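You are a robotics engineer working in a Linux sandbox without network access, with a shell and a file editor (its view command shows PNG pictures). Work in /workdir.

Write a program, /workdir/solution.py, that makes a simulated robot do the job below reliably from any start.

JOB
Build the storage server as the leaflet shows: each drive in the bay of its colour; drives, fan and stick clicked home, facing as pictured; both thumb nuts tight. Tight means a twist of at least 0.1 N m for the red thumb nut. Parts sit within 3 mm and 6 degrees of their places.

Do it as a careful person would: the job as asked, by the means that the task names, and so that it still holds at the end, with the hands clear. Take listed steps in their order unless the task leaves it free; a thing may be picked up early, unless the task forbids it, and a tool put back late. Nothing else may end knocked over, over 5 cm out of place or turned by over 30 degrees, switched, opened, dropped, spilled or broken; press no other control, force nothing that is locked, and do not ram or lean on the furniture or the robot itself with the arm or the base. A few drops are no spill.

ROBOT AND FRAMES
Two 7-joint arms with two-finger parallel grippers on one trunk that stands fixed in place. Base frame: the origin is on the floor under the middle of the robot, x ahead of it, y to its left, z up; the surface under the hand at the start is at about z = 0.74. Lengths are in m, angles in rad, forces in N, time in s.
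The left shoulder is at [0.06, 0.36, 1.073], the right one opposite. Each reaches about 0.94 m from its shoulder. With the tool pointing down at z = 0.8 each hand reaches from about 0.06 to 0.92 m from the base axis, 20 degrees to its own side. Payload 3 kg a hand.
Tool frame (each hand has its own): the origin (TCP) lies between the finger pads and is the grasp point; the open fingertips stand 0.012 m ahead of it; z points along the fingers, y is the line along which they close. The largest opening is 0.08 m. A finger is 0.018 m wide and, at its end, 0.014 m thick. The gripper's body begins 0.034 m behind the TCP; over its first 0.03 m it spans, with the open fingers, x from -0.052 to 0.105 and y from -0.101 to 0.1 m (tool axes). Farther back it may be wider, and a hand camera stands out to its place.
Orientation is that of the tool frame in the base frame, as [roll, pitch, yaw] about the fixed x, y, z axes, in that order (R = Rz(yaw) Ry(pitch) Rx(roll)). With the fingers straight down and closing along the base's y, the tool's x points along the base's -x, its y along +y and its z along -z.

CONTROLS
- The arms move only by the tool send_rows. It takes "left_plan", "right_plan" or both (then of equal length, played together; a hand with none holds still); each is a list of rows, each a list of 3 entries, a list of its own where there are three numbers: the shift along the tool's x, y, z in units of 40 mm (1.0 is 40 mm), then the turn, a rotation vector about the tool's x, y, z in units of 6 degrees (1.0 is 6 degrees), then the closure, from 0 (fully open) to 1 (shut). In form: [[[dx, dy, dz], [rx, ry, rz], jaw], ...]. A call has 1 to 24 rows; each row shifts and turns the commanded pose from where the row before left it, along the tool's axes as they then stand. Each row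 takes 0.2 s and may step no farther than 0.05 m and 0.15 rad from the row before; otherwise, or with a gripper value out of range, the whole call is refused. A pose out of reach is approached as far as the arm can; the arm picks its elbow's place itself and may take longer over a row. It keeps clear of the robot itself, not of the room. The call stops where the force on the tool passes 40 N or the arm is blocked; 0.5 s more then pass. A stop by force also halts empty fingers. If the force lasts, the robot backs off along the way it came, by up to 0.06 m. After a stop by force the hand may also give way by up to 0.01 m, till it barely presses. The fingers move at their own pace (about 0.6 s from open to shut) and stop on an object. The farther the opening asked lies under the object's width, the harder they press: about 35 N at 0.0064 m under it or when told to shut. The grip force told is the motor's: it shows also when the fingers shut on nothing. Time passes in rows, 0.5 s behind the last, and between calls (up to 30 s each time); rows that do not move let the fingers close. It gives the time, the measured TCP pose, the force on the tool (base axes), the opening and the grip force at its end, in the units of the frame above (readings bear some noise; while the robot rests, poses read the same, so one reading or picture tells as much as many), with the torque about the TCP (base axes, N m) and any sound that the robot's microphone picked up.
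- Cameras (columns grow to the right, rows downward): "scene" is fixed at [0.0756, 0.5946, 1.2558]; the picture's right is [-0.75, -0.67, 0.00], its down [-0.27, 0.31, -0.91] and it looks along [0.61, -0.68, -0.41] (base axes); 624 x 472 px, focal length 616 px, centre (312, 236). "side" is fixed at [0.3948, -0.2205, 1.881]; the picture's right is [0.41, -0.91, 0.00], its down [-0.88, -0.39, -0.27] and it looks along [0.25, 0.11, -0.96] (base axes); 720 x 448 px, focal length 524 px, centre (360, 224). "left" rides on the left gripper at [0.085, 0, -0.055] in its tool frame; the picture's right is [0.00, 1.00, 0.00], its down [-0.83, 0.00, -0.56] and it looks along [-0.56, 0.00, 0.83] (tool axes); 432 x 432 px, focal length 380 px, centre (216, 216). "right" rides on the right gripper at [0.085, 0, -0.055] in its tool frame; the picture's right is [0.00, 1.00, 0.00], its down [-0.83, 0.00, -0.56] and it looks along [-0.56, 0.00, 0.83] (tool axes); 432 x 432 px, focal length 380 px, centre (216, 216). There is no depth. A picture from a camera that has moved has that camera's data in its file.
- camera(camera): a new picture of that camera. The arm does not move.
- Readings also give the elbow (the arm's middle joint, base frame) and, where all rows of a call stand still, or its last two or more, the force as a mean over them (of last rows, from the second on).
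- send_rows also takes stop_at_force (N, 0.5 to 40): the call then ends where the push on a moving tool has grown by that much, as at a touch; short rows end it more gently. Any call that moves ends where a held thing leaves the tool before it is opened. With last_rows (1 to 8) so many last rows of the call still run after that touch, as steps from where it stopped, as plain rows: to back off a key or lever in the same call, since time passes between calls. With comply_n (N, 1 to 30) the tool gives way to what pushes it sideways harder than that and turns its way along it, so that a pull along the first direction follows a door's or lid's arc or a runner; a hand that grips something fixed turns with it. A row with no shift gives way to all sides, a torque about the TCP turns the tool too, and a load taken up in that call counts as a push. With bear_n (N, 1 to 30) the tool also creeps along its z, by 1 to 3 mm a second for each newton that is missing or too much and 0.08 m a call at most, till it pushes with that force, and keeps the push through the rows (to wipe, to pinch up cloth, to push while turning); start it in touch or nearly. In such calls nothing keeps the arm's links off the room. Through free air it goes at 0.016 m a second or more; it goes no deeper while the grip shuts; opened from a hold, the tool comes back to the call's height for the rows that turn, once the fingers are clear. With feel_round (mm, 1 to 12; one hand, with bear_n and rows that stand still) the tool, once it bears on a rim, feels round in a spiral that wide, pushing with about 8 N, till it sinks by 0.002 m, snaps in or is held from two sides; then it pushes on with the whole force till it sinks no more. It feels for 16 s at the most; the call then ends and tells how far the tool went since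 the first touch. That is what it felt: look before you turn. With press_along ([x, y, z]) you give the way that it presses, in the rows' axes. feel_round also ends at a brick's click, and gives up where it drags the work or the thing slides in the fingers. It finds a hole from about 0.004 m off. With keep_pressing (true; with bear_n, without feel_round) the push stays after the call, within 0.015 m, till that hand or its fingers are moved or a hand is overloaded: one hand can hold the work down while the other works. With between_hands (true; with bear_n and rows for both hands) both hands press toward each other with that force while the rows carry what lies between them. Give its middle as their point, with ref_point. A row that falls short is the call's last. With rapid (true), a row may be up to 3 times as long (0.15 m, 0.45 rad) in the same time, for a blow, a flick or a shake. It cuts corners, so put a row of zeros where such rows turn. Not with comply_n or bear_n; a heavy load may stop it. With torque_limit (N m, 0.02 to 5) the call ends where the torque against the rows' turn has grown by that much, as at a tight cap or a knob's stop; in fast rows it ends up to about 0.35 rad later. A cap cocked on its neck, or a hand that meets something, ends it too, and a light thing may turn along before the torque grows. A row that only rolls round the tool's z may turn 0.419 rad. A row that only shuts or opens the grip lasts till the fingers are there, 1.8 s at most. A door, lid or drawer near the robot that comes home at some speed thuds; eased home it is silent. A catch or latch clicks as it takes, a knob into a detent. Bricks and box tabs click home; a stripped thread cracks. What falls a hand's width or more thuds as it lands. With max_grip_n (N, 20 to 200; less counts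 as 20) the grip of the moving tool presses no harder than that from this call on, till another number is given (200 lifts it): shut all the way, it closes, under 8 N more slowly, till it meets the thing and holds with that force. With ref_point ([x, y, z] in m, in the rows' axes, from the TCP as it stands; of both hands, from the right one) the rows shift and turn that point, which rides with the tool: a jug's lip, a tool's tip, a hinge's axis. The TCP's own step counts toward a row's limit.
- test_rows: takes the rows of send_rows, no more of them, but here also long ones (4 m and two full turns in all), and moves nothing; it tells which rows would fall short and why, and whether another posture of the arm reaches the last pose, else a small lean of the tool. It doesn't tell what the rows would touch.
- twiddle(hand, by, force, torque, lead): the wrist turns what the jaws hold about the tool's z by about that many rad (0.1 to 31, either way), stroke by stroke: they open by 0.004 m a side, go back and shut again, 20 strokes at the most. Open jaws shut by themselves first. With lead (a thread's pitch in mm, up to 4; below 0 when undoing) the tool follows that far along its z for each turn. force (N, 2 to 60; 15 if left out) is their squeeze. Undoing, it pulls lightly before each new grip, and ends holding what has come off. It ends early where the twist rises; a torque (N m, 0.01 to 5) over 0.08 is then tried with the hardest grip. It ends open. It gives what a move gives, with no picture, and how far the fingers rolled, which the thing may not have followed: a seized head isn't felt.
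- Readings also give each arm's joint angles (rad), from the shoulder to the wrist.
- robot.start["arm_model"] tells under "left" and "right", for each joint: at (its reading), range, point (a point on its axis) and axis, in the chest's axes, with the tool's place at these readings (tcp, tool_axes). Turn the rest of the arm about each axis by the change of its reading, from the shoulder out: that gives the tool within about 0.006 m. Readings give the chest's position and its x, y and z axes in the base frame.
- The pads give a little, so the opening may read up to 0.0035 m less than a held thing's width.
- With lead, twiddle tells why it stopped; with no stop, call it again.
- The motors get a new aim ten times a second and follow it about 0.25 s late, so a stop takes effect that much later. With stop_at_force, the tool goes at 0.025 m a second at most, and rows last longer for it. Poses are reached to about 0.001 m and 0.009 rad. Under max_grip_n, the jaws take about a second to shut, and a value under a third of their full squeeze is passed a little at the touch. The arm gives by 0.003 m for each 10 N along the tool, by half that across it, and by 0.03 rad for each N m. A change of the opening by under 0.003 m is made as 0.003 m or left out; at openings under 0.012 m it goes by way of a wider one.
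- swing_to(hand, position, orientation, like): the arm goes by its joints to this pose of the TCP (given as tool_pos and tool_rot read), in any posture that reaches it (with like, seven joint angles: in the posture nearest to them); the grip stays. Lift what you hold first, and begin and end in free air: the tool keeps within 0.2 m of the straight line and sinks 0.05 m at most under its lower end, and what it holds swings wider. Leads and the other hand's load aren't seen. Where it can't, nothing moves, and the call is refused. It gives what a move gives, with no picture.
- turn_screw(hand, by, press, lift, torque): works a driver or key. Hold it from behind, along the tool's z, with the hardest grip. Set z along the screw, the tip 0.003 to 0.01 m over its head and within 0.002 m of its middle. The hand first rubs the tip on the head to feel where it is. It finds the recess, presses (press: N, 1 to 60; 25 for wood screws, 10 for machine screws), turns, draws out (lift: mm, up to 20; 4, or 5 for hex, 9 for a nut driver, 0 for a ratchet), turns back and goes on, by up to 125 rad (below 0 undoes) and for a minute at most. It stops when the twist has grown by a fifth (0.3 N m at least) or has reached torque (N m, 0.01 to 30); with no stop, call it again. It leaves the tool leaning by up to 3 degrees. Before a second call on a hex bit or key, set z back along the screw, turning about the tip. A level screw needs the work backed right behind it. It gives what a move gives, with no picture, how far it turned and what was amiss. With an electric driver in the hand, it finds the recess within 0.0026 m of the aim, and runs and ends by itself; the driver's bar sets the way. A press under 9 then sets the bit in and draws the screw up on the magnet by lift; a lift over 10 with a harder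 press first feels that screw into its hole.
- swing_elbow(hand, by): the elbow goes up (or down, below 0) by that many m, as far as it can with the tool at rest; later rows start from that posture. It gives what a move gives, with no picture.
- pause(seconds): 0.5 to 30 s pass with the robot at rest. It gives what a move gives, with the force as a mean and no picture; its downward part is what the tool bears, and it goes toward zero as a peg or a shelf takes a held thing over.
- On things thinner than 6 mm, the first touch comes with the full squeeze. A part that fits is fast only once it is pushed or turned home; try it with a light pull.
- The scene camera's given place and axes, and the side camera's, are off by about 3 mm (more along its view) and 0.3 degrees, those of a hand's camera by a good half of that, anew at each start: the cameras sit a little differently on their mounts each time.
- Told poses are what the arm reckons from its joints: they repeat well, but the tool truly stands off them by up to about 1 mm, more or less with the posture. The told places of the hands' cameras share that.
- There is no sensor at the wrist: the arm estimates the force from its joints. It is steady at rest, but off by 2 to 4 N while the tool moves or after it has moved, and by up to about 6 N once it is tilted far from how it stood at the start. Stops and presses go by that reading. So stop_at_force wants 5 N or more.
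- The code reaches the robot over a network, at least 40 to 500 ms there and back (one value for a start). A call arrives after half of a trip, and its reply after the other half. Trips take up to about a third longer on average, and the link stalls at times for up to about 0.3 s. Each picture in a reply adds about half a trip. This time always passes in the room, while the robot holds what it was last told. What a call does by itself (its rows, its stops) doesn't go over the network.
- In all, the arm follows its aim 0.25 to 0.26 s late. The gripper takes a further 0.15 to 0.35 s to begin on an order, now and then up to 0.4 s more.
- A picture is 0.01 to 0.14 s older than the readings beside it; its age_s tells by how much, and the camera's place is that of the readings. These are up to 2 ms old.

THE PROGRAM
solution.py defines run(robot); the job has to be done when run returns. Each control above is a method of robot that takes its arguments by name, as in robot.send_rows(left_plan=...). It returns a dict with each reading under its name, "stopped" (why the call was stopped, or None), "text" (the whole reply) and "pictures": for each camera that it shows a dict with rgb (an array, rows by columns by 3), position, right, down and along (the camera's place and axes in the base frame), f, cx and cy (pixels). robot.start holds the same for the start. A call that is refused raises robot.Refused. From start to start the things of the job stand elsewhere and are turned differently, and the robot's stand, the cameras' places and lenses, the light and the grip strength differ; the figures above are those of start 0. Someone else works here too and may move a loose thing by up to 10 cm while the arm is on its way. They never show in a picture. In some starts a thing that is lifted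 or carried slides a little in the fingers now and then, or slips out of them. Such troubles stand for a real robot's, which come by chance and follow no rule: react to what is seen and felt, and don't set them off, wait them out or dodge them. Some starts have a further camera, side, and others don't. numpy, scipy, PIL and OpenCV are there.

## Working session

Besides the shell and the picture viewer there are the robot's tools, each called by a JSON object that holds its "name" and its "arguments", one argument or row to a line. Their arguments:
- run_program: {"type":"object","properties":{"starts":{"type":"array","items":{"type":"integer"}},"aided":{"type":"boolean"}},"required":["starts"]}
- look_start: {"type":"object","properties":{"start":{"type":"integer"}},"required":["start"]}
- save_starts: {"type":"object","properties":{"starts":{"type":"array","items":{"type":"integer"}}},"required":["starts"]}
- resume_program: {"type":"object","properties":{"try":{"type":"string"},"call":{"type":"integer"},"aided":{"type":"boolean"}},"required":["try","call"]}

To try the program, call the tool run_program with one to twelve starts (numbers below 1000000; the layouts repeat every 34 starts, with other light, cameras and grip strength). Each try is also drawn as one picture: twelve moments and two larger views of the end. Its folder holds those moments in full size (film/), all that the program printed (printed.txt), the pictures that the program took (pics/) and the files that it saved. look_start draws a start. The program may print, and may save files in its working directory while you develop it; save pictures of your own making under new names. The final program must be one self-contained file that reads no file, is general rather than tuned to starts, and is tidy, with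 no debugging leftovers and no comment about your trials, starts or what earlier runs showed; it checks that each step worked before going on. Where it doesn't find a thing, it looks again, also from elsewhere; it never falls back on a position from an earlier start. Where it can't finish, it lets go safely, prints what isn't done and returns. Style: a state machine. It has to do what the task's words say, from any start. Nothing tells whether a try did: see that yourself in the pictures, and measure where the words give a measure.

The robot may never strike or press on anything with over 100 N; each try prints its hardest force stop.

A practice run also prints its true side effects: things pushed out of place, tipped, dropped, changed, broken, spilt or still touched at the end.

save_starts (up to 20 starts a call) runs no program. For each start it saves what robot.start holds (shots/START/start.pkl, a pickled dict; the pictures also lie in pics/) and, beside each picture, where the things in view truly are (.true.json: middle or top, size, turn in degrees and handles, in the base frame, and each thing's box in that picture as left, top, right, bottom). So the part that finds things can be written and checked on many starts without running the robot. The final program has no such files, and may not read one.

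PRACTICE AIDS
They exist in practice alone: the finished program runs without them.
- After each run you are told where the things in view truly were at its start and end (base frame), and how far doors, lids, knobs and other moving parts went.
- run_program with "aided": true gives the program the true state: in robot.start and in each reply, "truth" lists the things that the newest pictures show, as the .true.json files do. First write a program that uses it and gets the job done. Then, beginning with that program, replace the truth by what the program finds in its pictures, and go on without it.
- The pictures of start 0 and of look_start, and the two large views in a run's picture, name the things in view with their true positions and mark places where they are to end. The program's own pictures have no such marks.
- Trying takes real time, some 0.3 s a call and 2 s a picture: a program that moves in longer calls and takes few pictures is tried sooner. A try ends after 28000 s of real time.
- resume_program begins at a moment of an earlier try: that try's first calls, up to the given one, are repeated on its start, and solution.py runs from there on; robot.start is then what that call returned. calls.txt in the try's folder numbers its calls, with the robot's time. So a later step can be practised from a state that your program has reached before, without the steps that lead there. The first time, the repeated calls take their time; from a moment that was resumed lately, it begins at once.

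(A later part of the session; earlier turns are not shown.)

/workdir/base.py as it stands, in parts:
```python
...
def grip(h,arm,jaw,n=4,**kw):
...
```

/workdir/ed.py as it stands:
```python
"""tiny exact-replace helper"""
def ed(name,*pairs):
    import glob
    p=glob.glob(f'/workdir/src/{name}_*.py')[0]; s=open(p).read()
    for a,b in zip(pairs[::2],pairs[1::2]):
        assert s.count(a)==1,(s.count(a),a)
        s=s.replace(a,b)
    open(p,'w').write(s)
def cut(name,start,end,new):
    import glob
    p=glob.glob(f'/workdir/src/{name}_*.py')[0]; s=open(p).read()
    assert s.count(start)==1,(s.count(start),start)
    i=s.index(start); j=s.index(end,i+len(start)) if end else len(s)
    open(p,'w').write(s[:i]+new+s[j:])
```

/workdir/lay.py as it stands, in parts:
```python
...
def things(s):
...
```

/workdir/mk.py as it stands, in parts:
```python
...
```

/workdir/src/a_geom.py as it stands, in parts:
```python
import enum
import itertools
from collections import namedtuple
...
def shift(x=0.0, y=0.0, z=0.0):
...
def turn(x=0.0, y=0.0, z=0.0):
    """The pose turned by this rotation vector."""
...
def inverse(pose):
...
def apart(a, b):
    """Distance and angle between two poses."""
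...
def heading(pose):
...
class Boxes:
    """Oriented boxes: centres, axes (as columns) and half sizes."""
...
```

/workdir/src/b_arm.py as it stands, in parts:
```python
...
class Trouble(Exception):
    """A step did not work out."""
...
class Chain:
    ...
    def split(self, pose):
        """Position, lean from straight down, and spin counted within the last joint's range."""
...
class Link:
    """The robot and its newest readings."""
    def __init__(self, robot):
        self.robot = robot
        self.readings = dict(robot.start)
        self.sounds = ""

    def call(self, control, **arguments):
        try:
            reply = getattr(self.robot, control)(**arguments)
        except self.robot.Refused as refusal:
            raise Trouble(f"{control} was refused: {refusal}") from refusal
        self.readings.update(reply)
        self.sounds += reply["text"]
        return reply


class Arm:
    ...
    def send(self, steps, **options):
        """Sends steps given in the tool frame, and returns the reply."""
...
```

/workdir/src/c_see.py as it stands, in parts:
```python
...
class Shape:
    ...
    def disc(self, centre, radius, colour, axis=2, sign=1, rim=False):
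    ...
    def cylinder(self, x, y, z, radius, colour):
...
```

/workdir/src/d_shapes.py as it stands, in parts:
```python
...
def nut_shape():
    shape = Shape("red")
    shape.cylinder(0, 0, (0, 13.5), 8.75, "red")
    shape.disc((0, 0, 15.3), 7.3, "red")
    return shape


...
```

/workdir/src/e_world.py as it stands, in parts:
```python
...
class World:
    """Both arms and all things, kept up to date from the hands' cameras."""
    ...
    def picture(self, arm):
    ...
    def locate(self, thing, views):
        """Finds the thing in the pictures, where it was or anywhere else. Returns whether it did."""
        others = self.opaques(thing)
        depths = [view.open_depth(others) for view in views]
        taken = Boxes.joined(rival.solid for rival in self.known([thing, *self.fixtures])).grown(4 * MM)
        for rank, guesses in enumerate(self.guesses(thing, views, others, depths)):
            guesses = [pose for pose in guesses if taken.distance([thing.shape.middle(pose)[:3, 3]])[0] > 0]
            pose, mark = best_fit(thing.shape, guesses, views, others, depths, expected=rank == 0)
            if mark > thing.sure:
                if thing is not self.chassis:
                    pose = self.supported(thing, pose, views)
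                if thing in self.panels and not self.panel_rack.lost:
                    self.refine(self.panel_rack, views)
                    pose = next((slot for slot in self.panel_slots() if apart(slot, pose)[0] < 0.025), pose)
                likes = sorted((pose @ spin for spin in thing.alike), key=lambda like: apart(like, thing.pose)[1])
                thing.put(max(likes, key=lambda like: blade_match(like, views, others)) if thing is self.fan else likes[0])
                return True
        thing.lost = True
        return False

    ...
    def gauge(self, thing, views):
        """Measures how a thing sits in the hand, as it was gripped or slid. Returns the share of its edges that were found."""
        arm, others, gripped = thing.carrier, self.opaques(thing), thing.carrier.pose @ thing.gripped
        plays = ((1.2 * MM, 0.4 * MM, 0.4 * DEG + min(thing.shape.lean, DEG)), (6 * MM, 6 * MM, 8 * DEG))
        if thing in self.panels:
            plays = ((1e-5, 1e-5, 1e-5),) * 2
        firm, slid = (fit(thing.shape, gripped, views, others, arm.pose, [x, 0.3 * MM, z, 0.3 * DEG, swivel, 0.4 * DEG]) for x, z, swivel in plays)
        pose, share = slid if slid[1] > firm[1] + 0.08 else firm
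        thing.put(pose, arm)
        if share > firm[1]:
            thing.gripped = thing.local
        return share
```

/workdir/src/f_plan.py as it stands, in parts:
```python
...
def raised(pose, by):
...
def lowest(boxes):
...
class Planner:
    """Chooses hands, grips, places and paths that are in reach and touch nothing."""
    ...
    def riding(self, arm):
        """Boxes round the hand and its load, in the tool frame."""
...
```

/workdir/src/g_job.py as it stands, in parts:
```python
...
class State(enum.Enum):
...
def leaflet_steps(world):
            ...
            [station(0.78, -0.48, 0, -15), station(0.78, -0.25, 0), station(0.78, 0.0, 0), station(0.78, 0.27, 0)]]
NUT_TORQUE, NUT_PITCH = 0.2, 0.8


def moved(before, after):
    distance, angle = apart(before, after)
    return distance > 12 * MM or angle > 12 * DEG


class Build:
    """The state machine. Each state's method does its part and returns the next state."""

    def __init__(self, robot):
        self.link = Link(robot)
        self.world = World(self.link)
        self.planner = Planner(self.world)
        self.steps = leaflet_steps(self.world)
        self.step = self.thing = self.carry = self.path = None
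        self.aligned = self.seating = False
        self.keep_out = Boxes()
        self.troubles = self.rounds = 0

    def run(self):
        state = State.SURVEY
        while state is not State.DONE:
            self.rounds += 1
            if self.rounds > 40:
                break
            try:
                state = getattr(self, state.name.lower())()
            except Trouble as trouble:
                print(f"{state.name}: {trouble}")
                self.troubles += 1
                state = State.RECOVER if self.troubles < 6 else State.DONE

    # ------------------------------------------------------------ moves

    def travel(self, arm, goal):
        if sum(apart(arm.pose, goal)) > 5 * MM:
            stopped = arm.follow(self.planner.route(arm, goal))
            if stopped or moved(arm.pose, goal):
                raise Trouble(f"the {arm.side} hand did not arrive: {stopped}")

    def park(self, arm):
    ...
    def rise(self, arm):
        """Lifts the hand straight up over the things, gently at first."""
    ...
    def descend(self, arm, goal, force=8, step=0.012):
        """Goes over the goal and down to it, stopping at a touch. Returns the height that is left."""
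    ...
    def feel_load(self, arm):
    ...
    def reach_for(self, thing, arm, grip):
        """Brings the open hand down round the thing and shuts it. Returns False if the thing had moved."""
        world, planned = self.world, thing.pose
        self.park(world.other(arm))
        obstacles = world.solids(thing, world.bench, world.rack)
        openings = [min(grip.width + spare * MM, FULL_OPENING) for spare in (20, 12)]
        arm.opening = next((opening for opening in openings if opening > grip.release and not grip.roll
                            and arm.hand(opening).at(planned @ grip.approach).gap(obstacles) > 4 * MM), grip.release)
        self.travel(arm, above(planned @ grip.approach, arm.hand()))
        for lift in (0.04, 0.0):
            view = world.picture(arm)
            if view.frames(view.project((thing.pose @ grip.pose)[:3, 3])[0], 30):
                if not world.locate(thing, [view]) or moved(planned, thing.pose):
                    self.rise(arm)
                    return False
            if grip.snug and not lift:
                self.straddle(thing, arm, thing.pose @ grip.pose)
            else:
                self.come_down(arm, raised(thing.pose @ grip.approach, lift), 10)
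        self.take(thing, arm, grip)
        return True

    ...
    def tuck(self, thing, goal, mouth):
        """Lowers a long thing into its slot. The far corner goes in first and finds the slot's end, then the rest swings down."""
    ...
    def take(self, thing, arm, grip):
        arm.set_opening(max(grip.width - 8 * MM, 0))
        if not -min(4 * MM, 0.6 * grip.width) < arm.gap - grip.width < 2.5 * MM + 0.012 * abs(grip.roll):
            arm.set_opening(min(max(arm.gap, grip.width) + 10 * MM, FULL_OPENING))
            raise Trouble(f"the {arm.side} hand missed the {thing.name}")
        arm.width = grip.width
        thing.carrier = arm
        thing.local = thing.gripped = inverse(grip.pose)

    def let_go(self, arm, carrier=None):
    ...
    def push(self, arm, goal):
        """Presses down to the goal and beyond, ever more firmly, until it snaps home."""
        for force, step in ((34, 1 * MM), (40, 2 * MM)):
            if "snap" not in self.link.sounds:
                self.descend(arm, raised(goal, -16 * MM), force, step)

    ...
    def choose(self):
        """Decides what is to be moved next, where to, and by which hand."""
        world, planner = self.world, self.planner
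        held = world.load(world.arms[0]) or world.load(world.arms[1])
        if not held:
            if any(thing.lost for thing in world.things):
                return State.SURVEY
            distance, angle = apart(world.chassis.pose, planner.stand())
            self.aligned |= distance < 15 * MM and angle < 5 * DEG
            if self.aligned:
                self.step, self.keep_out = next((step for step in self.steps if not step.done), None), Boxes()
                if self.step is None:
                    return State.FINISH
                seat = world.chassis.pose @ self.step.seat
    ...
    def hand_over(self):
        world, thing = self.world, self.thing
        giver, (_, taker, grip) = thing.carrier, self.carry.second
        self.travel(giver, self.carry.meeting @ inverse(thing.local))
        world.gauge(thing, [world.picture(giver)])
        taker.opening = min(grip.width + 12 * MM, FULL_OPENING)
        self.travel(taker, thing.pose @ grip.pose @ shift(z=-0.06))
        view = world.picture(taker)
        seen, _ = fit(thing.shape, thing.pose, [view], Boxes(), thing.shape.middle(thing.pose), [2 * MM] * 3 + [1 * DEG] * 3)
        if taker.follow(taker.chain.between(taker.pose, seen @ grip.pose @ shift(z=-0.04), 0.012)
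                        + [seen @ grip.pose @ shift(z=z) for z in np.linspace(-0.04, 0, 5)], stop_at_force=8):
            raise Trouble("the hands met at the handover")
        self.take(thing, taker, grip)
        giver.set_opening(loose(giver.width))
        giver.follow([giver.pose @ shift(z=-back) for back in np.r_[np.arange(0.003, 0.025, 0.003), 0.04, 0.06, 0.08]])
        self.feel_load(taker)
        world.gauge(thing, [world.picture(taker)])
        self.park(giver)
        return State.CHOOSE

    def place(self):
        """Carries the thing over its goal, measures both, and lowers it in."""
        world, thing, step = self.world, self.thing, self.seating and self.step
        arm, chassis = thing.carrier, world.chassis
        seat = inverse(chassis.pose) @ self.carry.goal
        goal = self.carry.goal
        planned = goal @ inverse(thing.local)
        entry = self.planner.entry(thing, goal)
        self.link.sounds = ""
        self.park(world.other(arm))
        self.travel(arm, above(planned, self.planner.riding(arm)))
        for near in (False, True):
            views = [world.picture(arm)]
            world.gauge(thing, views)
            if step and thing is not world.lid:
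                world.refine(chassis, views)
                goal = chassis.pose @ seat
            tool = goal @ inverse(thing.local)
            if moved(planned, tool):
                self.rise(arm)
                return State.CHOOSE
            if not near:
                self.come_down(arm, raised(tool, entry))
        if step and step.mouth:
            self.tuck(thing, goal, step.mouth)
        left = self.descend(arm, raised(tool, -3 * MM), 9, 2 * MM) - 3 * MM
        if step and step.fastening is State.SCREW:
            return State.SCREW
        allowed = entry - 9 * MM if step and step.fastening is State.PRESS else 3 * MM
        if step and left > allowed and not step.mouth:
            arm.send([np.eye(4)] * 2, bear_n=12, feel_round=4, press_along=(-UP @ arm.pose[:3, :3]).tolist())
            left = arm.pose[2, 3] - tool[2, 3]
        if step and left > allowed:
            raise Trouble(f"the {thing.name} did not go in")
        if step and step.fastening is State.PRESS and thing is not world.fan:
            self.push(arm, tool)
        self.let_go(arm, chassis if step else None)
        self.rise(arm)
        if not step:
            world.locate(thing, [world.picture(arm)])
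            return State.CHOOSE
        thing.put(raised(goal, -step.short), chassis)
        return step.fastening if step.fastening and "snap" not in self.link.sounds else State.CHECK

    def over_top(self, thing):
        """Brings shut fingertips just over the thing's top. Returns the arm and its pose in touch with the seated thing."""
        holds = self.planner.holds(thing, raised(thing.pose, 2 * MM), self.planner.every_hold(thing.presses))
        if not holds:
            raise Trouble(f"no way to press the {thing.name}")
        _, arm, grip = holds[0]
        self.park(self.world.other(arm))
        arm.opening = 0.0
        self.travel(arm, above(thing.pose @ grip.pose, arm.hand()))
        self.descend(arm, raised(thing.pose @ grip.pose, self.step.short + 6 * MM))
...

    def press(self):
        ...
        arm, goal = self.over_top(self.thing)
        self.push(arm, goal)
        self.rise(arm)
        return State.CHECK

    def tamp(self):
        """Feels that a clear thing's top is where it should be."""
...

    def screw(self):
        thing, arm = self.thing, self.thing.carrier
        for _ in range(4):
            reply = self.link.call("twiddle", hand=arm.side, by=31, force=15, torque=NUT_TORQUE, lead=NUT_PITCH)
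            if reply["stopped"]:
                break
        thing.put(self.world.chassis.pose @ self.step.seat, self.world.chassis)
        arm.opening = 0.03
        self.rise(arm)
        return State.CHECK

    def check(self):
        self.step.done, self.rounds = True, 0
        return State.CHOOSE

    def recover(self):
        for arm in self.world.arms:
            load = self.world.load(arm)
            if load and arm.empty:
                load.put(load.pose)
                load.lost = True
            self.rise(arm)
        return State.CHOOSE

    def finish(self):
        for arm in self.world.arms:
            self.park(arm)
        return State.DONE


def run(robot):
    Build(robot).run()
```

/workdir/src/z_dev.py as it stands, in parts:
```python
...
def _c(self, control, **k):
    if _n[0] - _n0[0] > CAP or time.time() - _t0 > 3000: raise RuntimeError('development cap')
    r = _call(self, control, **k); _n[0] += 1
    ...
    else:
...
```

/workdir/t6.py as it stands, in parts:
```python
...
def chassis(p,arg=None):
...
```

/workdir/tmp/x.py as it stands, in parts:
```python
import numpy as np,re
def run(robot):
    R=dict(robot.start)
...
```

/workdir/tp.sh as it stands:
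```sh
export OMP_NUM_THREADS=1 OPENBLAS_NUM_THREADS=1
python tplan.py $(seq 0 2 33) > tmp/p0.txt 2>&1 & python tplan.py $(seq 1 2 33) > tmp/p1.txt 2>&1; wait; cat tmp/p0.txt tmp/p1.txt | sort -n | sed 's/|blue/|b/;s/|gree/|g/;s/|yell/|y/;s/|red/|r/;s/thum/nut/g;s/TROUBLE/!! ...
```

```bash
cd /workdir; cat > tmp/e.py <<'E'
from ed import *
ed('d','''    shape.cylinder(0, 0, (0, 13.5), 8.75, "red")
    shape.disc((0, 0, 15.3), 7.3, "red")''','''    shape.cylinder(0, 0, (0, 13.2), 8.58, "red")
    shape.disc((0, 0, 15), 7.15, "red")''')
ed('e','plays = ((1.2 * MM, 0.4 * MM,','plays = ((1.2 * MM, 0.1 * MM,')
cut('g','class Build:','    # ------------------------------------------------------------ moves','''class Build:
    """The state machine. Each state's method does its part and returns the next state."""

    def __init__(self, robot):
        self.link = Link(robot)
        self.world = World(self.link)
        self.planner = Planner(self.world)
        self.steps = leaflet_steps(self.world)
        self.step = self.thing = self.carry = self.path = None
        self.aligned = self.seating = False
        self.keep_out = Boxes()
        self.effort = 0

    def run(self):
        state = State.SURVEY
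        while state is not State.DONE:
            self.effort += 1
            if self.effort > 2 * PATIENCE:
                state = State.FINISH
            try:
                state = getattr(self, state.name.lower())()
            except Trouble as trouble:
                print(f"{state.name}: {trouble}")
                self.effort += 5
                state = State.RECOVER

''')
ed('g','''NUT_TORQUE, NUT_PITCH = 0.2, 0.8
''','''NUT_TORQUE, NUT_PITCH = 0.2, 0.8
PATIENCE = 60
''',
'''def moved(before, after):
    distance, angle = apart(before, after)
    return distance > 12 * MM or angle > 12 * DEG
''','''def moved(before, after):
    distance, angle = apart(before, after)
    return distance > 12 * MM or angle > 12 * DEG


def turned_like(thing, pose, model):
    """Of the poses that look alike for the thing, the one that is turned most like the model."""
    return min((pose @ spin for spin in thing.alike), key=lambda like: apart(like, model)[1])
''',
'''        thing.carrier = arm
        thing.local = thing.gripped = inverse(grip.pose)
''','''        miss = (inverse(arm.pose) @ thing.pose @ grip.approach)[:3, 3] * [1, 0, 1]
        thing.carrier = arm
        thing.local = thing.gripped = shift(*miss) @ inverse(grip.pose)
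''',
'''            raise Trouble("the hands met at the handover")
        self.take(thing, taker, grip)''','''            raise Trouble("the hands met at the handover")
        thing.put(seen, giver)
        self.take(thing, taker, grip)''',
'''        if not held:
            if any(thing.lost for thing in world.things):''','''        if self.effort > PATIENCE:
            self.step = None
            if not held:
                return State.FINISH
        elif not held:
            if any(thing.lost for thing in world.things):''',
'''        if step and step.mouth:
            self.tuck(thing, goal, step.mouth)
''','''        if step and step.mouth:
            self.tuck(thing, goal, step.mouth)
''')
ed('g','''def turned_like(thing, pose, model):
    """Of the poses that look alike for the thing, the one that is turned most like the model."""
    return min((pose @ spin for spin in thing.alike), key=lambda like: apart(like, model)[1])


''','')
cut('g','        left = self.descend(arm, raised(tool, -3 * MM), 9, 2 * MM) - 3 * MM','    def over_top','''        left = self.descend(arm, raised(tool, -3 * MM), 9, 2 * MM) - 3 * MM
        if not step:
            self.let_go(arm)
            self.rise(arm)
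            world.locate(thing, [world.picture(arm)])
            return State.CHOOSE
        allowed = {State.PRESS: entry - 9 * MM, State.SCREW: NUT_TRAVEL + 1.6 * MM}.get(step.fastening, 3 * MM)
        if left > allowed and not step.mouth:
            arm.send([np.eye(4)] * 2, bear_n=8, feel_round=5, press_along=(-UP @ arm.pose[:3, :3]).tolist())
            self.feel_load(arm)
            left = arm.pose[2, 3] - tool[2, 3]
        if left > allowed:
            raise Trouble(f"the {thing.name} did not go in")
        if step.fastening is State.SCREW:
            return State.SCREW
        if step.fastening is State.PRESS and not step.short:
            self.push(arm, tool)
        self.let_go(arm, chassis)
        self.rise(arm)
        thing.put(raised(goal, -step.short), chassis)
        return step.fastening if step.fastening and not self.link.clicked else State.CHECK

''')
ed('g','NUT_TORQUE, NUT_PITCH = 0.2, 0.8','NUT_TORQUE, NUT_PITCH, NUT_TRAVEL = 0.2, 0.8, 5 * MM',
'if "snap" not in self.link.sounds:','if not self.link.clicked:','self.link.sounds = ""','self.link.clicked = False',
'''        self.push(arm, goal)
        self.rise(arm)
        return State.CHECK''','''        self.push(arm, goal)
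        self.rise(arm)
        if not self.link.clicked:
            raise Trouble(f"the {self.thing.name} did not click home")
        return State.CHECK''')
ed('b','self.sounds = ""','self.clicked = False','self.sounds += reply["text"]','self.clicked |= "snap" in reply["text"]')
cut('g','    def screw(self):','def run(robot)','''    def screw(self):
        """Runs the nut down its stud until the twist rises."""
        thing, arm = self.thing, self.thing.carrier
        thing.put(self.world.chassis.pose @ self.step.seat, self.world.chassis)
        arm.exact, arm.opening = None, 0.03
        for _ in range(6):
            why = self.link.call("twiddle", hand=arm.side, by=20, force=15, torque=NUT_TORQUE, lead=NUT_PITCH)["text"].partition("stopped:")[2]
            if why:
                break
        self.rise(arm)
        if "torque asked" not in why:
            raise Trouble(f"the {thing.name} did not come tight")
        return State.CHECK

    def check(self):
        """Looks that the thing is in its place before the step counts as done."""
        world, thing = self.world, self.thing
        self.step.done, self.effort = True, 0
        return State.CHOOSE

    def recover(self):
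        """Frees the hands. A thing that fell or did not sit right counts as loose again."""
        world = self.world
        if self.step and not self.step.done and self.thing.carrier is world.chassis:
            self.thing.put(self.thing.pose)
        for arm in world.arms:
            load = world.load(arm)
            if load and (arm.empty or load is world.chassis):
                self.let_go(arm)
                load.lost = True
            self.rise(arm)
        return State.CHOOSE

    def finish(self):
        """Sets down whatever is still held, clears the hands and tells what is left undone."""
        for arm in self.world.arms:
            with contextlib.suppress(Trouble):
                if self.world.load(arm):
                    self.descend(arm, raised(arm.pose, BENCH_Z - lowest(self.planner.riding(arm).at(arm.pose))))
                    self.let_go(arm)
                self.rise(arm)
                self.park(arm)
        undone = [step.things[0].name for step in self.steps if not step.done]
        print(f"Not done: {', '.join(undone)}" if undone else "The server is built.")
        return State.DONE


''')
ed('a','import enum\n','import contextlib\nimport enum\n')
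ed('g','''                if not world.locate(thing, [view]) or moved(planned, thing.pose):
                    self.rise(arm)
                    return False
''','''                if not world.locate(thing, [view]) or moved(planned, thing.pose):
                    self.rise(arm)
                    return False
''')
ed('e','''                likes = sorted((pose @ spin for spin in thing.alike), key=lambda like: apart(like, thing.pose)[1])
''','''                if thing in self.nuts and pose[2, 2] > 0.9:
                    pose = pose @ turn(z=heading(thing.pose) - heading(pose))
                likes = sorted((pose @ spin for spin in thing.alike), key=lambda like: apart(like, thing.pose)[1])
''')
ed('z','CAP or time.time() - _t0 > 3000','CAP or time.time() - _t0 > 4000')
E
python tmp/e.py; python mk.py; bash tp.sh | cut -c1-230
```

```text
1826 lines
0: slide r0 80/80 |b l30|g r15|y l0|r l0|fan l0>r>l l15|dust l0|side r0|side r0|lid r0|nut r0|nut l0|boot l33| 5s
1: nut r15 R(0.64,-0.61)|slide r0 70/70 |b l30|g r15|y l0|r l0|fan l30v>r>l l0 R(0.69,0.30)|fan l15|dust l0|side r0|side r0|lid r0|nut r0|nut l0|boot l33| 9s
2: fan r0>l l0 R(0.64,0.40)|nut l0 R(0.73,0.41)|slide r0 17/17 |b l0|g l0|y l0|r l0|fan l0|dust l0|side r0|side r0|lid r0|nut r30 R(0.73,-0.27)|nut r0|nut l0|boot l33| 15s
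3: nut l0 R(0.63,0.36)|slide r0 12/12 |b l0|g l0|y l0|r l0| !! no way to take the fan 2s
4: nut l0 R(0.63,0.26)|nut r0 R(0.61,-0.66)|slide r0 70/70 |b r0|g r15|y r0|r r0|fan l30v>r>l l15 R(0.70,0.25)|fan l15|dust l0|side r0|side r0|lid r0|nut r0|nut l0|boot l33| 12s
5: nut l0 R(0.70,0.31)|slide r0 15/15 |b l30|g r15|y l0|r l0|fan l15v>r>l l0 R(0.63,0.30)|fan l15|dust l0|side r0|side r0|lid r30| !! no way to take the nutb nut 6s
6: nut r0 R(0.65,-0.46)|slide l0 12/12 |b l0|g l0|y l0|r l0|fan l0>r r0 R(0.72,-0.15)|fan r0|dust l0|side r0|side r0|lid r0|nut l30 R(0.71,0.46)|nut r0|nut l0|boot l33| 15s
7: nut l0 R(0.63,0.36)|nut l0 R(0.71,0.36)|slide r0 68/68 |b l0|g l0|y l0|r l0|fan l0>r r0 R(0.74,-0.27)|fan r0|dust l0|side r0|side r0|lid r0|nut l0|nut l0|boot l33| 10s
8: nut r0 R(0.77,-0.16)|nut r0 R(0.65,-0.46)|slide l0 16/16 |b l0|g l0|y l0|r l0|fan l30v>r r0 R(0.78,-0.05)|fan r0|dust l0|side r0|side r0|lid r0|nut r0|nut r0|boot l33| 11s
9: nut l0 R(0.68,0.36)|slide r0 11/11 |b l0|g l0|y l0|r l0|fan l0>r r0 R(0.79,-0.19)|fan r0|dust l0|side r0|side r0|lid r0|nut r0|nut l0|boot l33| 8s
10: nut l0 R(0.67,0.41)|slide r0 20/20 |b l0|g l0|y l0|r l0|fan l15v>r>l l0|dust l0|side r0|side r0|lid r0|nut r0|nut l0|boot l33| 8s
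11: nut l30 R(0.65,0.41)|nut r0 R(0.73,-0.25)|slide r0 18/18 |b l0|g l0|y l0|r l0|fan l0>r r0 R(0.74,-0.18)|fan r0|dust l0|side r0|side r0|lid r0|nut r0|nut l0|boot l33| 11s
12: slide l0 40/40 |b l0|g l0|y l0|r l0|fan l0>r r0 R(0.76,-0.16)|fan r0|dust l0|side r0|side r0|lid r0|nut r0|nut l15 R(0.71,0.41)|nut l0|boot l33| 14s
13: nut r0 R(0.71,-0.30)|slide r0 21/21 |b l0|g l0|y l0|r l0|fan l0>r r0 R(0.72,-0.53)|fan r0|dust l0|side r0|side r0|lid r15|nut r0|nut l15 R(0.71,0.36)|nut l0|boot l33| 17s
14: nut r0 R(0.71,-0.25)|slide r0 17/17 |b l0|g l0|y l0|r l0|fan l15v>r>l l0|dust l0|side r0|side r0|lid r0|nut r0|nut r0|boot l33| 8s
15: fan r0>l !! no way to move the fan 2s
16: slide r0 65/65 |b l0|g l0|y l0|r l0|fan l15|dust l0|side r0|side r0|lid r0|nut r0|nut l30 R(0.66,0.36)|nut l0|boot l33| 13s
17: nut r0 R(0.60,-0.66)|slide r0 36/36 |b r0|g r15|y l30|r r0|fan l0>r r0 R(0.77,-0.35)|fan r0|dust l0|side r0|side r0|lid r0|nut r30 R(0.78,-0.36)|nut r0|nut r0|boot l33| 12s
18: fan r0>l l0 R(0.69,0.30)|nut l0 R(0.60,0.31)|nut r0 R(0.76,-0.35)|slide r0 20/20 |b l30|g r15|y l0|r l0|fan l15|dust l0|side r0|side r0|lid r30|nut r0|nut l0|boot l33| 11s
19: nut r0 R(0.65,-0.56)|nut r0 R(0.55,-0.56)|slide r0 19/19 |b l0|g l0|y l0|r l0|fan l0>r r0 R(0.76,-0.17)|fan r0|dust l0|side r0|side r0|lid r0|nut r0|nut r0|boot l33| 10s
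20: nut r0 R(0.73,-0.37)|slide r0 11/11 |b r0|g l0|y l0|r l0|fan l0>r r0 R(0.74,-0.24)|fan r0|dust l0|side r0|side r0|lid r15|nut r0|nut l0|boot l33| 8s
21: nut l0 R(0.68,0.36)|slide r0 15/15 |b l0|g l0|y l0|r l0| !! no way to take the fan 2s
22: fan r0>l>r r15 R(0.91,-0.31)|nut r0 R(0.60,-0.56)|slide r0 16/16 |b l0|g l0|y l0|r l0|fan r15|dust l0|side r0|side r0|lid r0|nut r30 R(0.78,-0.32)|nut r0|nut r0|boot l33| 15s
23: nut l0 R(0.72,0.31)|nut r0 R(0.78,-0.35)|slide r30 21/21 |b l30|g r15|y l0|r l0|fan l0>r r0 R(0.77,-0.42)|fan r0|dust l0|side r0|side r0|lid r38|nut r0|nut l0|boot l33| 10s
24: slide r0 17/17 |b l0|g l0|y l0|r l0|fan l0>r r0 R(0.74,-0.20)|fan r0|dust l0|side r0|side r0|lid r15|nut r0|nut l0|boot l33| 6s
25: fan r0>l l0 R(0.69,0.35)|nut l0 R(0.60,0.36)|nut r0 R(0.64,-0.56)| !! the chassis is out of reach 4s
26: slide r0 14/14 |b l0|g l0|y l0|r l0|fan l0>r r0 R(0.76,-0.12)|fan r0|dust l0|side r0|side r0|lid r0|nut l30 R(0.65,0.41)|nut l30 R(0.57,0.41)|nut l0|nut l0|boot l33| 25s
27: fan r0>l l0 R(0.64,0.35)|nut r0 R(0.61,-0.56)|slide r0 16/16 |b l0|g l0|y l0|r l0|fan l0|dust l0|side r0|side r0|lid r0|nut r30 R(0.73,-0.26)|nut r0|nut r0|boot l33| 14s
28: fan l15v>r>l l0 R(0.64,0.45)|nut r15 R(0.71,-0.20)|slide r15 65/65 |b l0|g l0|y l0|r l0|fan l0|dust l0|side r0|side r0|lid r0|nut r0|nut r15 R(0.73,-0.16)|nut r0|boot l33| 19s
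29: nut r0 R(0.55,-0.56)|slide r0 38/38 |b l0|g l0|y l0|r l0|fan l15v>r>l l0|dust l0|side r0|side r0|lid r15|nut r0|nut r0|boot l33| 8s
30: nut r0 R(0.78,-0.37)|nut r0 R(0.60,-0.61)|slide r15 22/22 |b l30|g r15|y l0|r l0|fan l0>r r0 R(0.81,-0.28)|fan r0|dust l0|side r0|side r0|lid r0|nut r0|nut r0|boot l33| 12s
31: nut r0 R(0.60,-0.61)|slide r0 12/12 |b l30|g r15|y l0|r l0|fan l0>r r0 R(0.79,-0.32)|fan r0|dust l0|side r0|side r0|lid r38|nut r30 R(0.78,-0.37)|nut r0|nut r0|boot l33| 14s
32: nut r0 R(0.60,-0.61)|slide r0 14/14 |b l30|g r15|y l0|r l0|fan l0>r r0 R(0.79,-0.22)|fan r0|dust l0|side r0|side r0|lid r15|nut r0|nut r0|boot l33| 9s
33: nut r0 R(0.65,-0.61)|nut l0 R(0.65,0.31)|slide r0 27/27 |b r0|g l0|y l0|r l0|fan l0>r r0 R(0.76,-0.20)|fan r0|dust l0|side r0|side r0|lid r0|nut r0|nut l0|boot l33| 10s
```

{"name": "run_program", "arguments": {
  "starts": [34,40,46,58],
  "aided": true
}}

```text
start 34: the program ran to its end; ended at 1574 s after 437 calls; force stops 1, the hardest at 54 N; side effects: wnas stick on the floor; picture: runs/030_start34/film.png
truly, at the start (base frame, m): server chassis middle [0.834, -0.164, 0.812], turned 95.0 degrees; dust filter middle [0.775, 0.145, 0.792], turned -90.0 degrees; clear side panel middle [0.636, -0.42, 0.795], turned -90.0 degrees; clear side panel middle [0.684, -0.42, 0.795], turned -90.0 degrees; server lid middle [0.815, -0.464, 0.754], turned 74.0 degrees; red taped drive middle [0.66, 0.111, 0.794], turned -90.0 degrees; yellow taped drive middle [0.66, 0.205, 0.794], turned -90.0 degrees; green taped drive middle [0.66, 0.064, 0.794], turned -90.0 degrees; blue taped drive middle [0.66, 0.158, 0.794], turned -90.0 degrees; server fan middle [0.704, 0.298, 0.752], turned -61.0 degrees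; red thumb nut middle [0.596, 0.226, 0.747], turned -63.0 degrees; red thumb nut middle [0.576, -0.333, 0.747], turned 96.0 degrees; purple boot stick middle [0.76, 0.205, 0.765], turned -90.0 degrees
truly, at the end (base frame, m): server chassis middle [0.651, -0.131, 0.812], turned -95.0 degrees; dust filter middle [0.672, -0.048, 0.816], turned -95.0 degrees; clear side panel middle [0.613, -0.128, 0.819], turned -95.0 degrees; clear side panel middle [0.719, -0.137, 0.819], turned -95.0 degrees; server lid middle [0.664, -0.132, 0.886], turned 85.0 degrees; red taped drive middle [0.668, -0.084, 0.82], turned -95.0 degrees; yellow taped drive middle [0.666, -0.116, 0.82], turned -95.0 degrees; green taped drive middle [0.663, -0.148, 0.82], turned -95.0 degrees; blue taped drive middle [0.66, -0.18, 0.82], turned -95.0 degrees; server fan middle [0.657, -0.219, 0.808], turned -95.0 degrees; red thumb nut middle [0.674, -0.016, 0.883], turned -163.0 degrees; red thumb nut middle [0.655, -0.249, 0.883], turned 46.0 degrees; purple boot stick middle [0.658, 0.207, 0.004], turned 165.0 degrees
truly, parts that move: shipping carton right flap turns from 0 (shut) to 200 (open) degrees: 150 at the start, 150 to 150 on the way, 150 at the end
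PRESS: the boot stick did not click home
SURVEY: not found: boot stick
SURVEY: not found: boot stick
SURVEY: not found: boot stick
SURVEY: not found: boot stick
SURVEY: not found: boot stick
SURVEY: not found: boot stick
Not done: boot stick

start 40: the program ran to its end; ended at 1349 s after 395 calls; force stops 1, the hardest at 42 N; side effects: none; picture: runs/030_start40/film.png
truly, at the start (base frame, m): server chassis middle [0.684, 0.045, 0.812], turned -90.0 degrees; dust filter middle [0.725, 0.295, 0.792], turned -90.0 degrees; clear side panel middle [0.586, -0.27, 0.795], turned -90.0 degrees; clear side panel middle [0.634, -0.27, 0.795], turned -90.0 degrees; server lid middle [0.806, -0.32, 0.754], turned -25.0 degrees; red taped drive middle [0.61, 0.261, 0.794], turned -90.0 degrees; yellow taped drive middle [0.61, 0.355, 0.794], turned -90.0 degrees; green taped drive middle [0.61, 0.214, 0.794], turned -90.0 degrees; blue taped drive middle [0.61, 0.308, 0.794], turned -90.0 degrees; server fan middle [0.788, 0.385, 0.756], turned 37.0 degrees; red thumb nut middle [0.668, -0.121, 0.747], turned 130.0 degrees; red thumb nut middle [0.828, 0.137, 0.747], turned -39.0 degrees; purple boot stick middle [0.71, 0.355, 0.765], turned -90.0 degrees
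truly, at the end (base frame, m): server chassis middle [0.604, 0.027, 0.812], turned -92.0 degrees; dust filter middle [0.622, 0.111, 0.816], turned -92.0 degrees; clear side panel middle [0.564, 0.028, 0.819], turned -92.0 degrees; clear side panel middle [0.673, 0.024, 0.819], turned -92.0 degrees; server lid middle [0.618, 0.027, 0.886], turned 88.0 degrees; red taped drive middle [0.62, 0.074, 0.82], turned -92.0 degrees; yellow taped drive middle [0.619, 0.042, 0.82], turned -92.0 degrees; green taped drive middle [0.618, 0.01, 0.82], turned -91.0 degrees; blue taped drive middle [0.617, -0.022, 0.82], turned -92.0 degrees; server fan middle [0.615, -0.061, 0.808], turned -92.0 degrees; red thumb nut middle [0.614, -0.091, 0.883], turned -164.0 degrees; red thumb nut middle [0.622, 0.143, 0.883], turned -36.0 degrees; purple boot stick middle [0.832, 0.336, 0.744], turned 86.0 degrees
truly, parts that move: shipping carton right flap turns from 0 (shut) to 200 (open) degrees: 150 at the start, 150 to 150 on the way, 150 at the end
PICK: the left hand missed the fan
PICK: the left hand could not rise: stopped in row 10 (left hand): the held thing left the tool; the commanded pose is now the measured one
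PICK: the left hand met something on its way down
PICK: the left hand met something on its way down
PICK: the left hand met something on its way down
PICK: the left hand met something on its way down
PICK: the left hand could not rise: stopped in row 14 (left hand): the held thing left the tool; the commanded pose is now the measured one
PICK: the left hand missed the boot stick
PICK: the left hand missed the boot stick
PICK: the left hand missed the boot stick
PICK: the left hand missed the boot stick
PICK: the left hand missed the boot stick
PICK: the left hand missed the boot stick
Not done: boot stick

start 46: the program ran to its end; ended at 753 s after 279 calls; force stops 0; side effects: none; picture: runs/030_start46/film.png
truly, at the start (base frame, m): server chassis middle [0.717, -0.004, 0.812], turned 20.0 degrees; dust filter middle [0.725, 0.245, 0.792], turned -90.0 degrees; clear side panel middle [0.586, -0.32, 0.795], turned -90.0 degrees; clear side panel middle [0.634, -0.32, 0.795], turned -90.0 degrees; server lid middle [0.758, -0.387, 0.754], turned 86.0 degrees; red taped drive middle [0.61, 0.211, 0.794], turned -90.0 degrees; yellow taped drive middle [0.61, 0.305, 0.794], turned -90.0 degrees; green taped drive middle [0.61, 0.164, 0.794], turned -90.0 degrees; blue taped drive middle [0.61, 0.258, 0.794], turned -90.0 degrees; server fan middle [0.582, 0.381, 0.755], turned 90.0 degrees; red thumb nut middle [0.545, -0.264, 0.747], turned 103.0 degrees; red thumb nut middle [0.846, 0.208, 0.747], turned 89.0 degrees; purple boot stick middle [0.71, 0.305, 0.765], turned -90.0 degrees
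truly, at the end (base frame, m): server chassis middle [0.605, -0.03, 0.812], turned -87.0 degrees; dust filter middle [0.615, 0.055, 0.816], turned -87.0 degrees; clear side panel middle [0.586, -0.32, 0.795], turned -90.0 degrees; clear side panel middle [0.672, -0.032, 0.827], turned -87.0 degrees; server lid middle [0.758, -0.387, 0.754], turned 86.0 degrees; red taped drive middle [0.616, 0.018, 0.82], turned -87.0 degrees; yellow taped drive middle [0.618, -0.014, 0.82], turned -87.0 degrees; green taped drive middle [0.619, -0.045, 0.82], turned -87.0 degrees; blue taped drive middle [0.621, -0.077, 0.82], turned -87.0 degrees; server fan middle [0.623, -0.116, 0.808], turned -87.0 degrees; red thumb nut middle [0.545, -0.264, 0.747], turned 103.0 degrees; red thumb nut middle [0.846, 0.208, 0.747], turned 89.0 degrees; purple boot stick middle [0.71, 0.305, 0.765], turned -90.0 degrees
PICK: the left hand could not rise: stopped in row 10 (left hand): the held thing left the tool; the commanded pose is now the measured one
PLACE: the side panel did not go in
PLACE: the side panel did not go in
PLACE: the side panel did not go in
PLACE: the side panel did not go in
PLACE: the side panel did not go in
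PLACE: the side panel did not go in
PLACE: the side panel did not go in
PLACE: the side panel did not go in
CHOOSE: no way to move the side panel
CHOOSE: no way to move the side panel
CHOOSE: no way to move the side panel
CHOOSE: no way to move the side panel
CHOOSE: no way to move the side panel
CHOOSE: no way to move the side panel
CHOOSE: no way to move the side panel
CHOOSE: no way to move the side panel
Not done: side panel, side panel, lid, thumb nut, thumb nut, boot stick

start 58: the program ran to its end; ended at 1393 s after 317 calls; force stops 0; side effects: none; picture: runs/030_start58/film.png
truly, at the start (base frame, m): server chassis middle [0.725, -0.037, 0.812], turned -97.0 degrees; dust filter middle [0.725, 0.245, 0.792], turned -90.0 degrees; clear side panel middle [0.586, -0.32, 0.795], turned -90.0 degrees; clear side panel middle [0.634, -0.32, 0.795], turned -90.0 degrees; server lid middle [0.867, -0.388, 0.754], turned -17.0 degrees; red taped drive middle [0.61, 0.211, 0.794], turned -90.0 degrees; yellow taped drive middle [0.61, 0.305, 0.794], turned -90.0 degrees; green taped drive middle [0.61, 0.164, 0.794], turned -90.0 degrees; blue taped drive middle [0.61, 0.258, 0.794], turned -90.0 degrees; server fan middle [0.8, 0.288, 0.755], turned 0.0 degrees; red thumb nut middle [0.822, 0.15, 0.747], turned 25.0 degrees; red thumb nut middle [0.546, -0.408, 0.747], turned 57.0 degrees; purple boot stick middle [0.71, 0.305, 0.765], turned -90.0 degrees
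truly, at the end (base frame, m): server chassis middle [0.601, -0.03, 0.812], turned -90.0 degrees; dust filter middle [0.615, 0.055, 0.816], turned -90.0 degrees; clear side panel middle [0.563, -0.03, 0.819], turned -90.0 degrees; clear side panel middle [0.669, -0.029, 0.819], turned -90.0 degrees; server lid middle [0.616, -0.03, 0.886], turned -90.0 degrees; red taped drive middle [0.615, 0.019, 0.82], turned -89.0 degrees; yellow taped drive middle [0.615, -0.013, 0.82], turned -89.0 degrees; green taped drive middle [0.615, -0.045, 0.82], turned -89.0 degrees; blue taped drive middle [0.615, -0.077, 0.82], turned -90.0 degrees; server fan middle [0.615, -0.116, 0.808], turned -90.0 degrees; red thumb nut middle [0.614, 0.088, 0.883], turned -64.0 degrees; red thumb nut middle [0.616, -0.146, 0.883], turned 40.0 degrees; purple boot stick middle [0.537, -0.115, 0.789], turned -89.0 degrees
truly, parts that move: shipping carton right flap turns from 0 (shut) to 200 (open) degrees: 150 at the start, 150 to 150 on the way, 150 at the end
PICK: the left hand could not rise: stopped in row 6 (left hand): the held thing left the tool; the commanded pose is now the measured one
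PLACE: the dust filter did not go in
PLACE: the dust filter did not go in
PLACE: the dust filter did not go in
PLACE: the dust filter did not go in
The server is built.
```

```bash
cd /workdir; for d in runs/030*; do echo $d; grep -n "TROUBLE\|^END\|Error" $d/log.txt | cut -c1-150; done
```

```text
runs/030_start34
491:TROUBLE the boot stick did not click home
525:TROUBLE not found: boot stick
553:TROUBLE not found: boot stick
581:TROUBLE not found: boot stick
609:TROUBLE not found: boot stick
637:TROUBLE not found: boot stick
665:TROUBLE not found: boot stick
671:END done=11 real 1346s cpu 50s sim 1573s
runs/030_start40
195:TROUBLE the left hand missed the fan
286:TROUBLE the left hand could not rise: stopped in row 10 (left hand): the held thing left the tool; the commanded pose is now the measured one
437:TROUBLE the left hand met something on its way down
447:TROUBLE the left hand met something on its way down
457:TROUBLE the left hand met something on its way down
467:TROUBLE the left hand met something on its way down
563:TROUBLE the left hand could not rise: stopped in row 14 (left hand): the held thing left the tool; the commanded pose is now the measured one
600:TROUBLE the left hand missed the boot stick
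615:TROUBLE the left hand missed the boot stick
630:TROUBLE the left hand missed the boot stick
645:TROUBLE the left hand missed the boot stick
660:TROUBLE the left hand missed the boot stick
674:TROUBLE the left hand missed the boot stick
680:END done=11 real 1188s cpu 79s sim 1349s
runs/030_start46
96:TROUBLE the left hand could not rise: stopped in row 10 (left hand): the held thing left the tool; the commanded pose is now the measured one
371:TROUBLE the side panel did not go in
388:TROUBLE the side panel did not go in
405:TROUBLE the side panel did not go in
422:TROUBLE the side panel did not go in
439:TROUBLE the side panel did not go in
456:TROUBLE the side panel did not go in
473:TROUBLE the side panel did not go in
490:TROUBLE the side panel did not go in
494:TROUBLE no way to move the side panel
497:TROUBLE no way to move the side panel
500:TROUBLE no way to move the side panel
503:TROUBLE no way to move the side panel
506:TROUBLE no way to move the side panel
509:TROUBLE no way to move the side panel
512:TROUBLE no way to move the side panel
515:TROUBLE no way to move the side panel
521:END done=6 real 742s cpu 35s sim 753s
runs/030_start58
240:TROUBLE the left hand could not rise: stopped in row 6 (left hand): the held thing left the tool; the commanded pose is now the measured one
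286:TROUBLE the dust filter did not go in
303:TROUBLE the dust filter did not go in
320:TROUBLE the dust filter did not go in
338:TROUBLE the dust filter did not go in
544:END done=12 real 1385s cpu 40s sim 1393s
```

```bash
cd /workdir; cat > L.sh <<'E'
#!/bin/bash
# L.sh RUN LINEFROM LINETO [width]
sed -n "$2,$3p" runs/$1*/log.txt | sed "s/{'stop_at_force': \([0-9]*\)}/f\1/; s/stopped in row \([0-9]*\) ([a-z]* hand): the force on the tool ch[a-z]* by/STOP\1/; s/ as much as was asked.*got//; s/; the commanded pose is now the measured one//; s/, 'press_along': \[[^]]*\]//; s/ [0-9.]*s$//; s/  */ /g; s/\[ /[/g" | grep -v "picture [lr]" | cut -c1-${4:-170}
E
chmod +x L.sh; ./L.sh 030_start34 452 492 230; cat > tr.py <<'E'
"""tr.py RUN FROM TO name: truth at the pictures"""
import sys,glob,pickle,numpy as np
for f in sorted(glob.glob(f'runs/{sys.argv[1]}*/v*.pkl')):
    n=int(f[-7:-4])
    if int(sys.argv[2])<=n<=int(sys.argv[3]):
        d=pickle.load(open(f,'rb'))
        print(n,d['side'][0],(d['tool'][:3,3]*1000-[0,0,740]).round(1),*[f"{t['name'].split()[-1]} {(np.array(t['centre'])*1000-[0,0,740]).round().astype(int)} {t.get('yaw')} {t.get('tilt')}" for t in d['truth'] or [] if any(k in t['name'] for k in sys.argv[4].split(','))])
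E
python tr.py 030_start34 285 312 stick,chassis
```

```text
 #275 t1046 l twiddle {'by': 20, 'force': 15, 'torque': 0.2, 'lead': 0.8} p[674.5 -15.2 152. ] F[0.4 1.5 1.3] gap28.1/0 fingers rolled: 18.675 | strokes: 7
 #276 t1116 l twiddle {'by': 20, 'force': 15, 'torque': 0.2, 'lead': 0.8} p[674. -15. 150.1] F[0.8 0.4 -0.3] gap28.1/0 fingers rolled: 18.675 | strokes: 7
 #277 t1136 l twiddle {'by': 20, 'force': 15, 'torque': 0.2, 'lead': 0.8} p[674.1 -14.5 150. ] F[1.3 1.7 0.4] gap28.1/0 fingers rolled: 0.209 | strokes: 2 | stopped: the twist at the wrist rose to the torque asked for
 #278 t1139 l 8 p[674.4 -15.2 187.3] F[0.8 2.3 0.1] gap31.1/0 
CHECK thumb nut
CHOOSE 
 plan boot stick seat left cost1.18 tool(758.1,205.2,39.3 h-8.0 l31.3) goal(578.0,-209.4,28.4 h-95.0 l0.2) 
PICK boot stick
 #279 t1144 l 22 p[757.4 205.6 190.9] F[2.2 1.8 0.8] gap38.1/0 
 locate boot stick True [0.59] (758.8,206.9,4.3 h-91.5 l2.5) d[-0.3 1.7 0. ][0.7 -0.1 5. ]
 #281 t1151 l 15 f10 p[760.1 205.4 79.6] F[2.3 2.5 0.1] gap38.1/0 
 locate boot stick True [0.62] (760.0,205.6,4.0 h-89.2 l0.6) d[1.2 1.2 -0.2][1.4 -2.1 2.3]
 #283 t1155 l 7 f10 p[759.6 205.6 39.3] F[2.5 2.4 0. ] gap38.1/0 
 #284 t1156 l 2 p[759.5 205.5 39. ] F[2.5 2.4 -0.1] gap18.1/18 
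 #285 t1160 l 14 p[758.6 205.1 209.2] F[0.3 2.7 -1.5] gap18.1/18 
PLACE boot stick
 #286 t1164 l 17 p[580.1 -209.3 210.3] F[1.6 2.5 -0.9] gap18.1/18 
 gauge boot stick 0.6 (579.9,-209.9,174.3 h-94.9 l0.0) d[-0.1 -0.3 -0.2][-0.5 0.1 -0.1]
 refine chassis 0.79 (664.5,-132.4,0.8 h-94.8 l0.2) d[0.6 0.4 0.6][-0. 0. 0.2]
 #288 t1172 l 13 f8 p[577.6 -209.8 79.7] F[2.2 3. -0.6] gap18.1/18 
 gauge boot stick 0.46 (572.8,-208.8,46.8 h-94.7 l10.3) d[0.1 -5.1 2.7][-10.5 -0.1 0.2]
 refine chassis 0.0 (664.5,-132.4,0.6 h-94.8 l0.2) d[-0. -0. -0.2][0. 0. 0.]
 #290 t1176 l 17 f9 p[577.7 -210.2 72. ] F[1.6 3.1 1.3] gap18.1/18 STOP13
 #291 t1182 l 2 {'bear_n': 8, 'feel_round': 5} p[581.5 -206. 62. ] F[1.1 3.3 1.3] gap18.1/18 the left tool went since the first touch: [0.0039, 0.0043, -0.0103] | stopped in row 2 (left hand): it sank and bears again, or is held f
 #292 t1187 l 19 f34 p[577.5 -210.9 52.4] F[2. 2.6 -0.8] gap18.1/18 stopped in row 19 (left hand): the force on the tool passed its limit at 54 N (the readings are from after the stop)
 #293 t1189 l 6 f40 p[577. -209.8 52.2] F[-1. 6.5 12.3] gap18.1/18 
 #294 t1192 l 2 p[576.9 -209.7 52.2] F[1.7 2.3 -0.3] gap21.8/0 heard: thud
 #295 t1195 l 12 p[578.3 -209.5 183.8] F[0.9 2.6 -0.1] gap21.8/0 
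PRESS boot stick
 #296 t1196 l 3 p[578.9 -210.6 189.8] F[1.1 3.1 1.1] gap0.0/18 
 #297 t1201 l 11 f8 p[579.6 -210.8 92.3] F[1.6 2.5 0.3] gap0.0/18 
 #298 t1207 l 24 f34 p[580.5 -210.2 71.7] F[1.1 2.2 1.1] gap0.0/18 
 #299 t1208 l 1 f34 p[580.5 -210.4 70.9] F[0.6 1.3 1.1] gap0.0/18 
 #300 t1210 l 3 f40 p[580. -210.4 70. ] F[1. 1.6 1.4] gap0.0/18 
 #301 t1213 l 12 p[580.2 -210.1 190.9] F[0.4 2.3 -1.5] gap0.0/18 
TROUBLE the boot stick did not click home
RECOVER boot stick
287 l [ 579.8 -209.8  209.5] chassis [ 651 -131   72] -95.0 0 stick [ 580 -210  196] -95.0 0
289 l [ 577.6 -209.2   79.4] chassis [ 651 -131   72] -95.0 0 stick [ 578 -210   65] -95.0 0
303 l [ 578.1 -210.1  189.4] chassis [ 651 -131   72] -95.0 0 stick [ 658  207 -736] 165.0 90
305 l [546.3 300.5 462.2] chassis [ 651 -131   72] -95.0 0 stick [ 658  207 -736] 165.0 90
307 l [548.   39.8 461.1] chassis [ 651 -131   72] -95.0 0 stick [ 658  207 -736] 165.0 90
312 r [ 547.6 -200.3  460.9] chassis [ 651 -131   72] -95.0 0 stick [ 658  207 -736] 165.0 90
```

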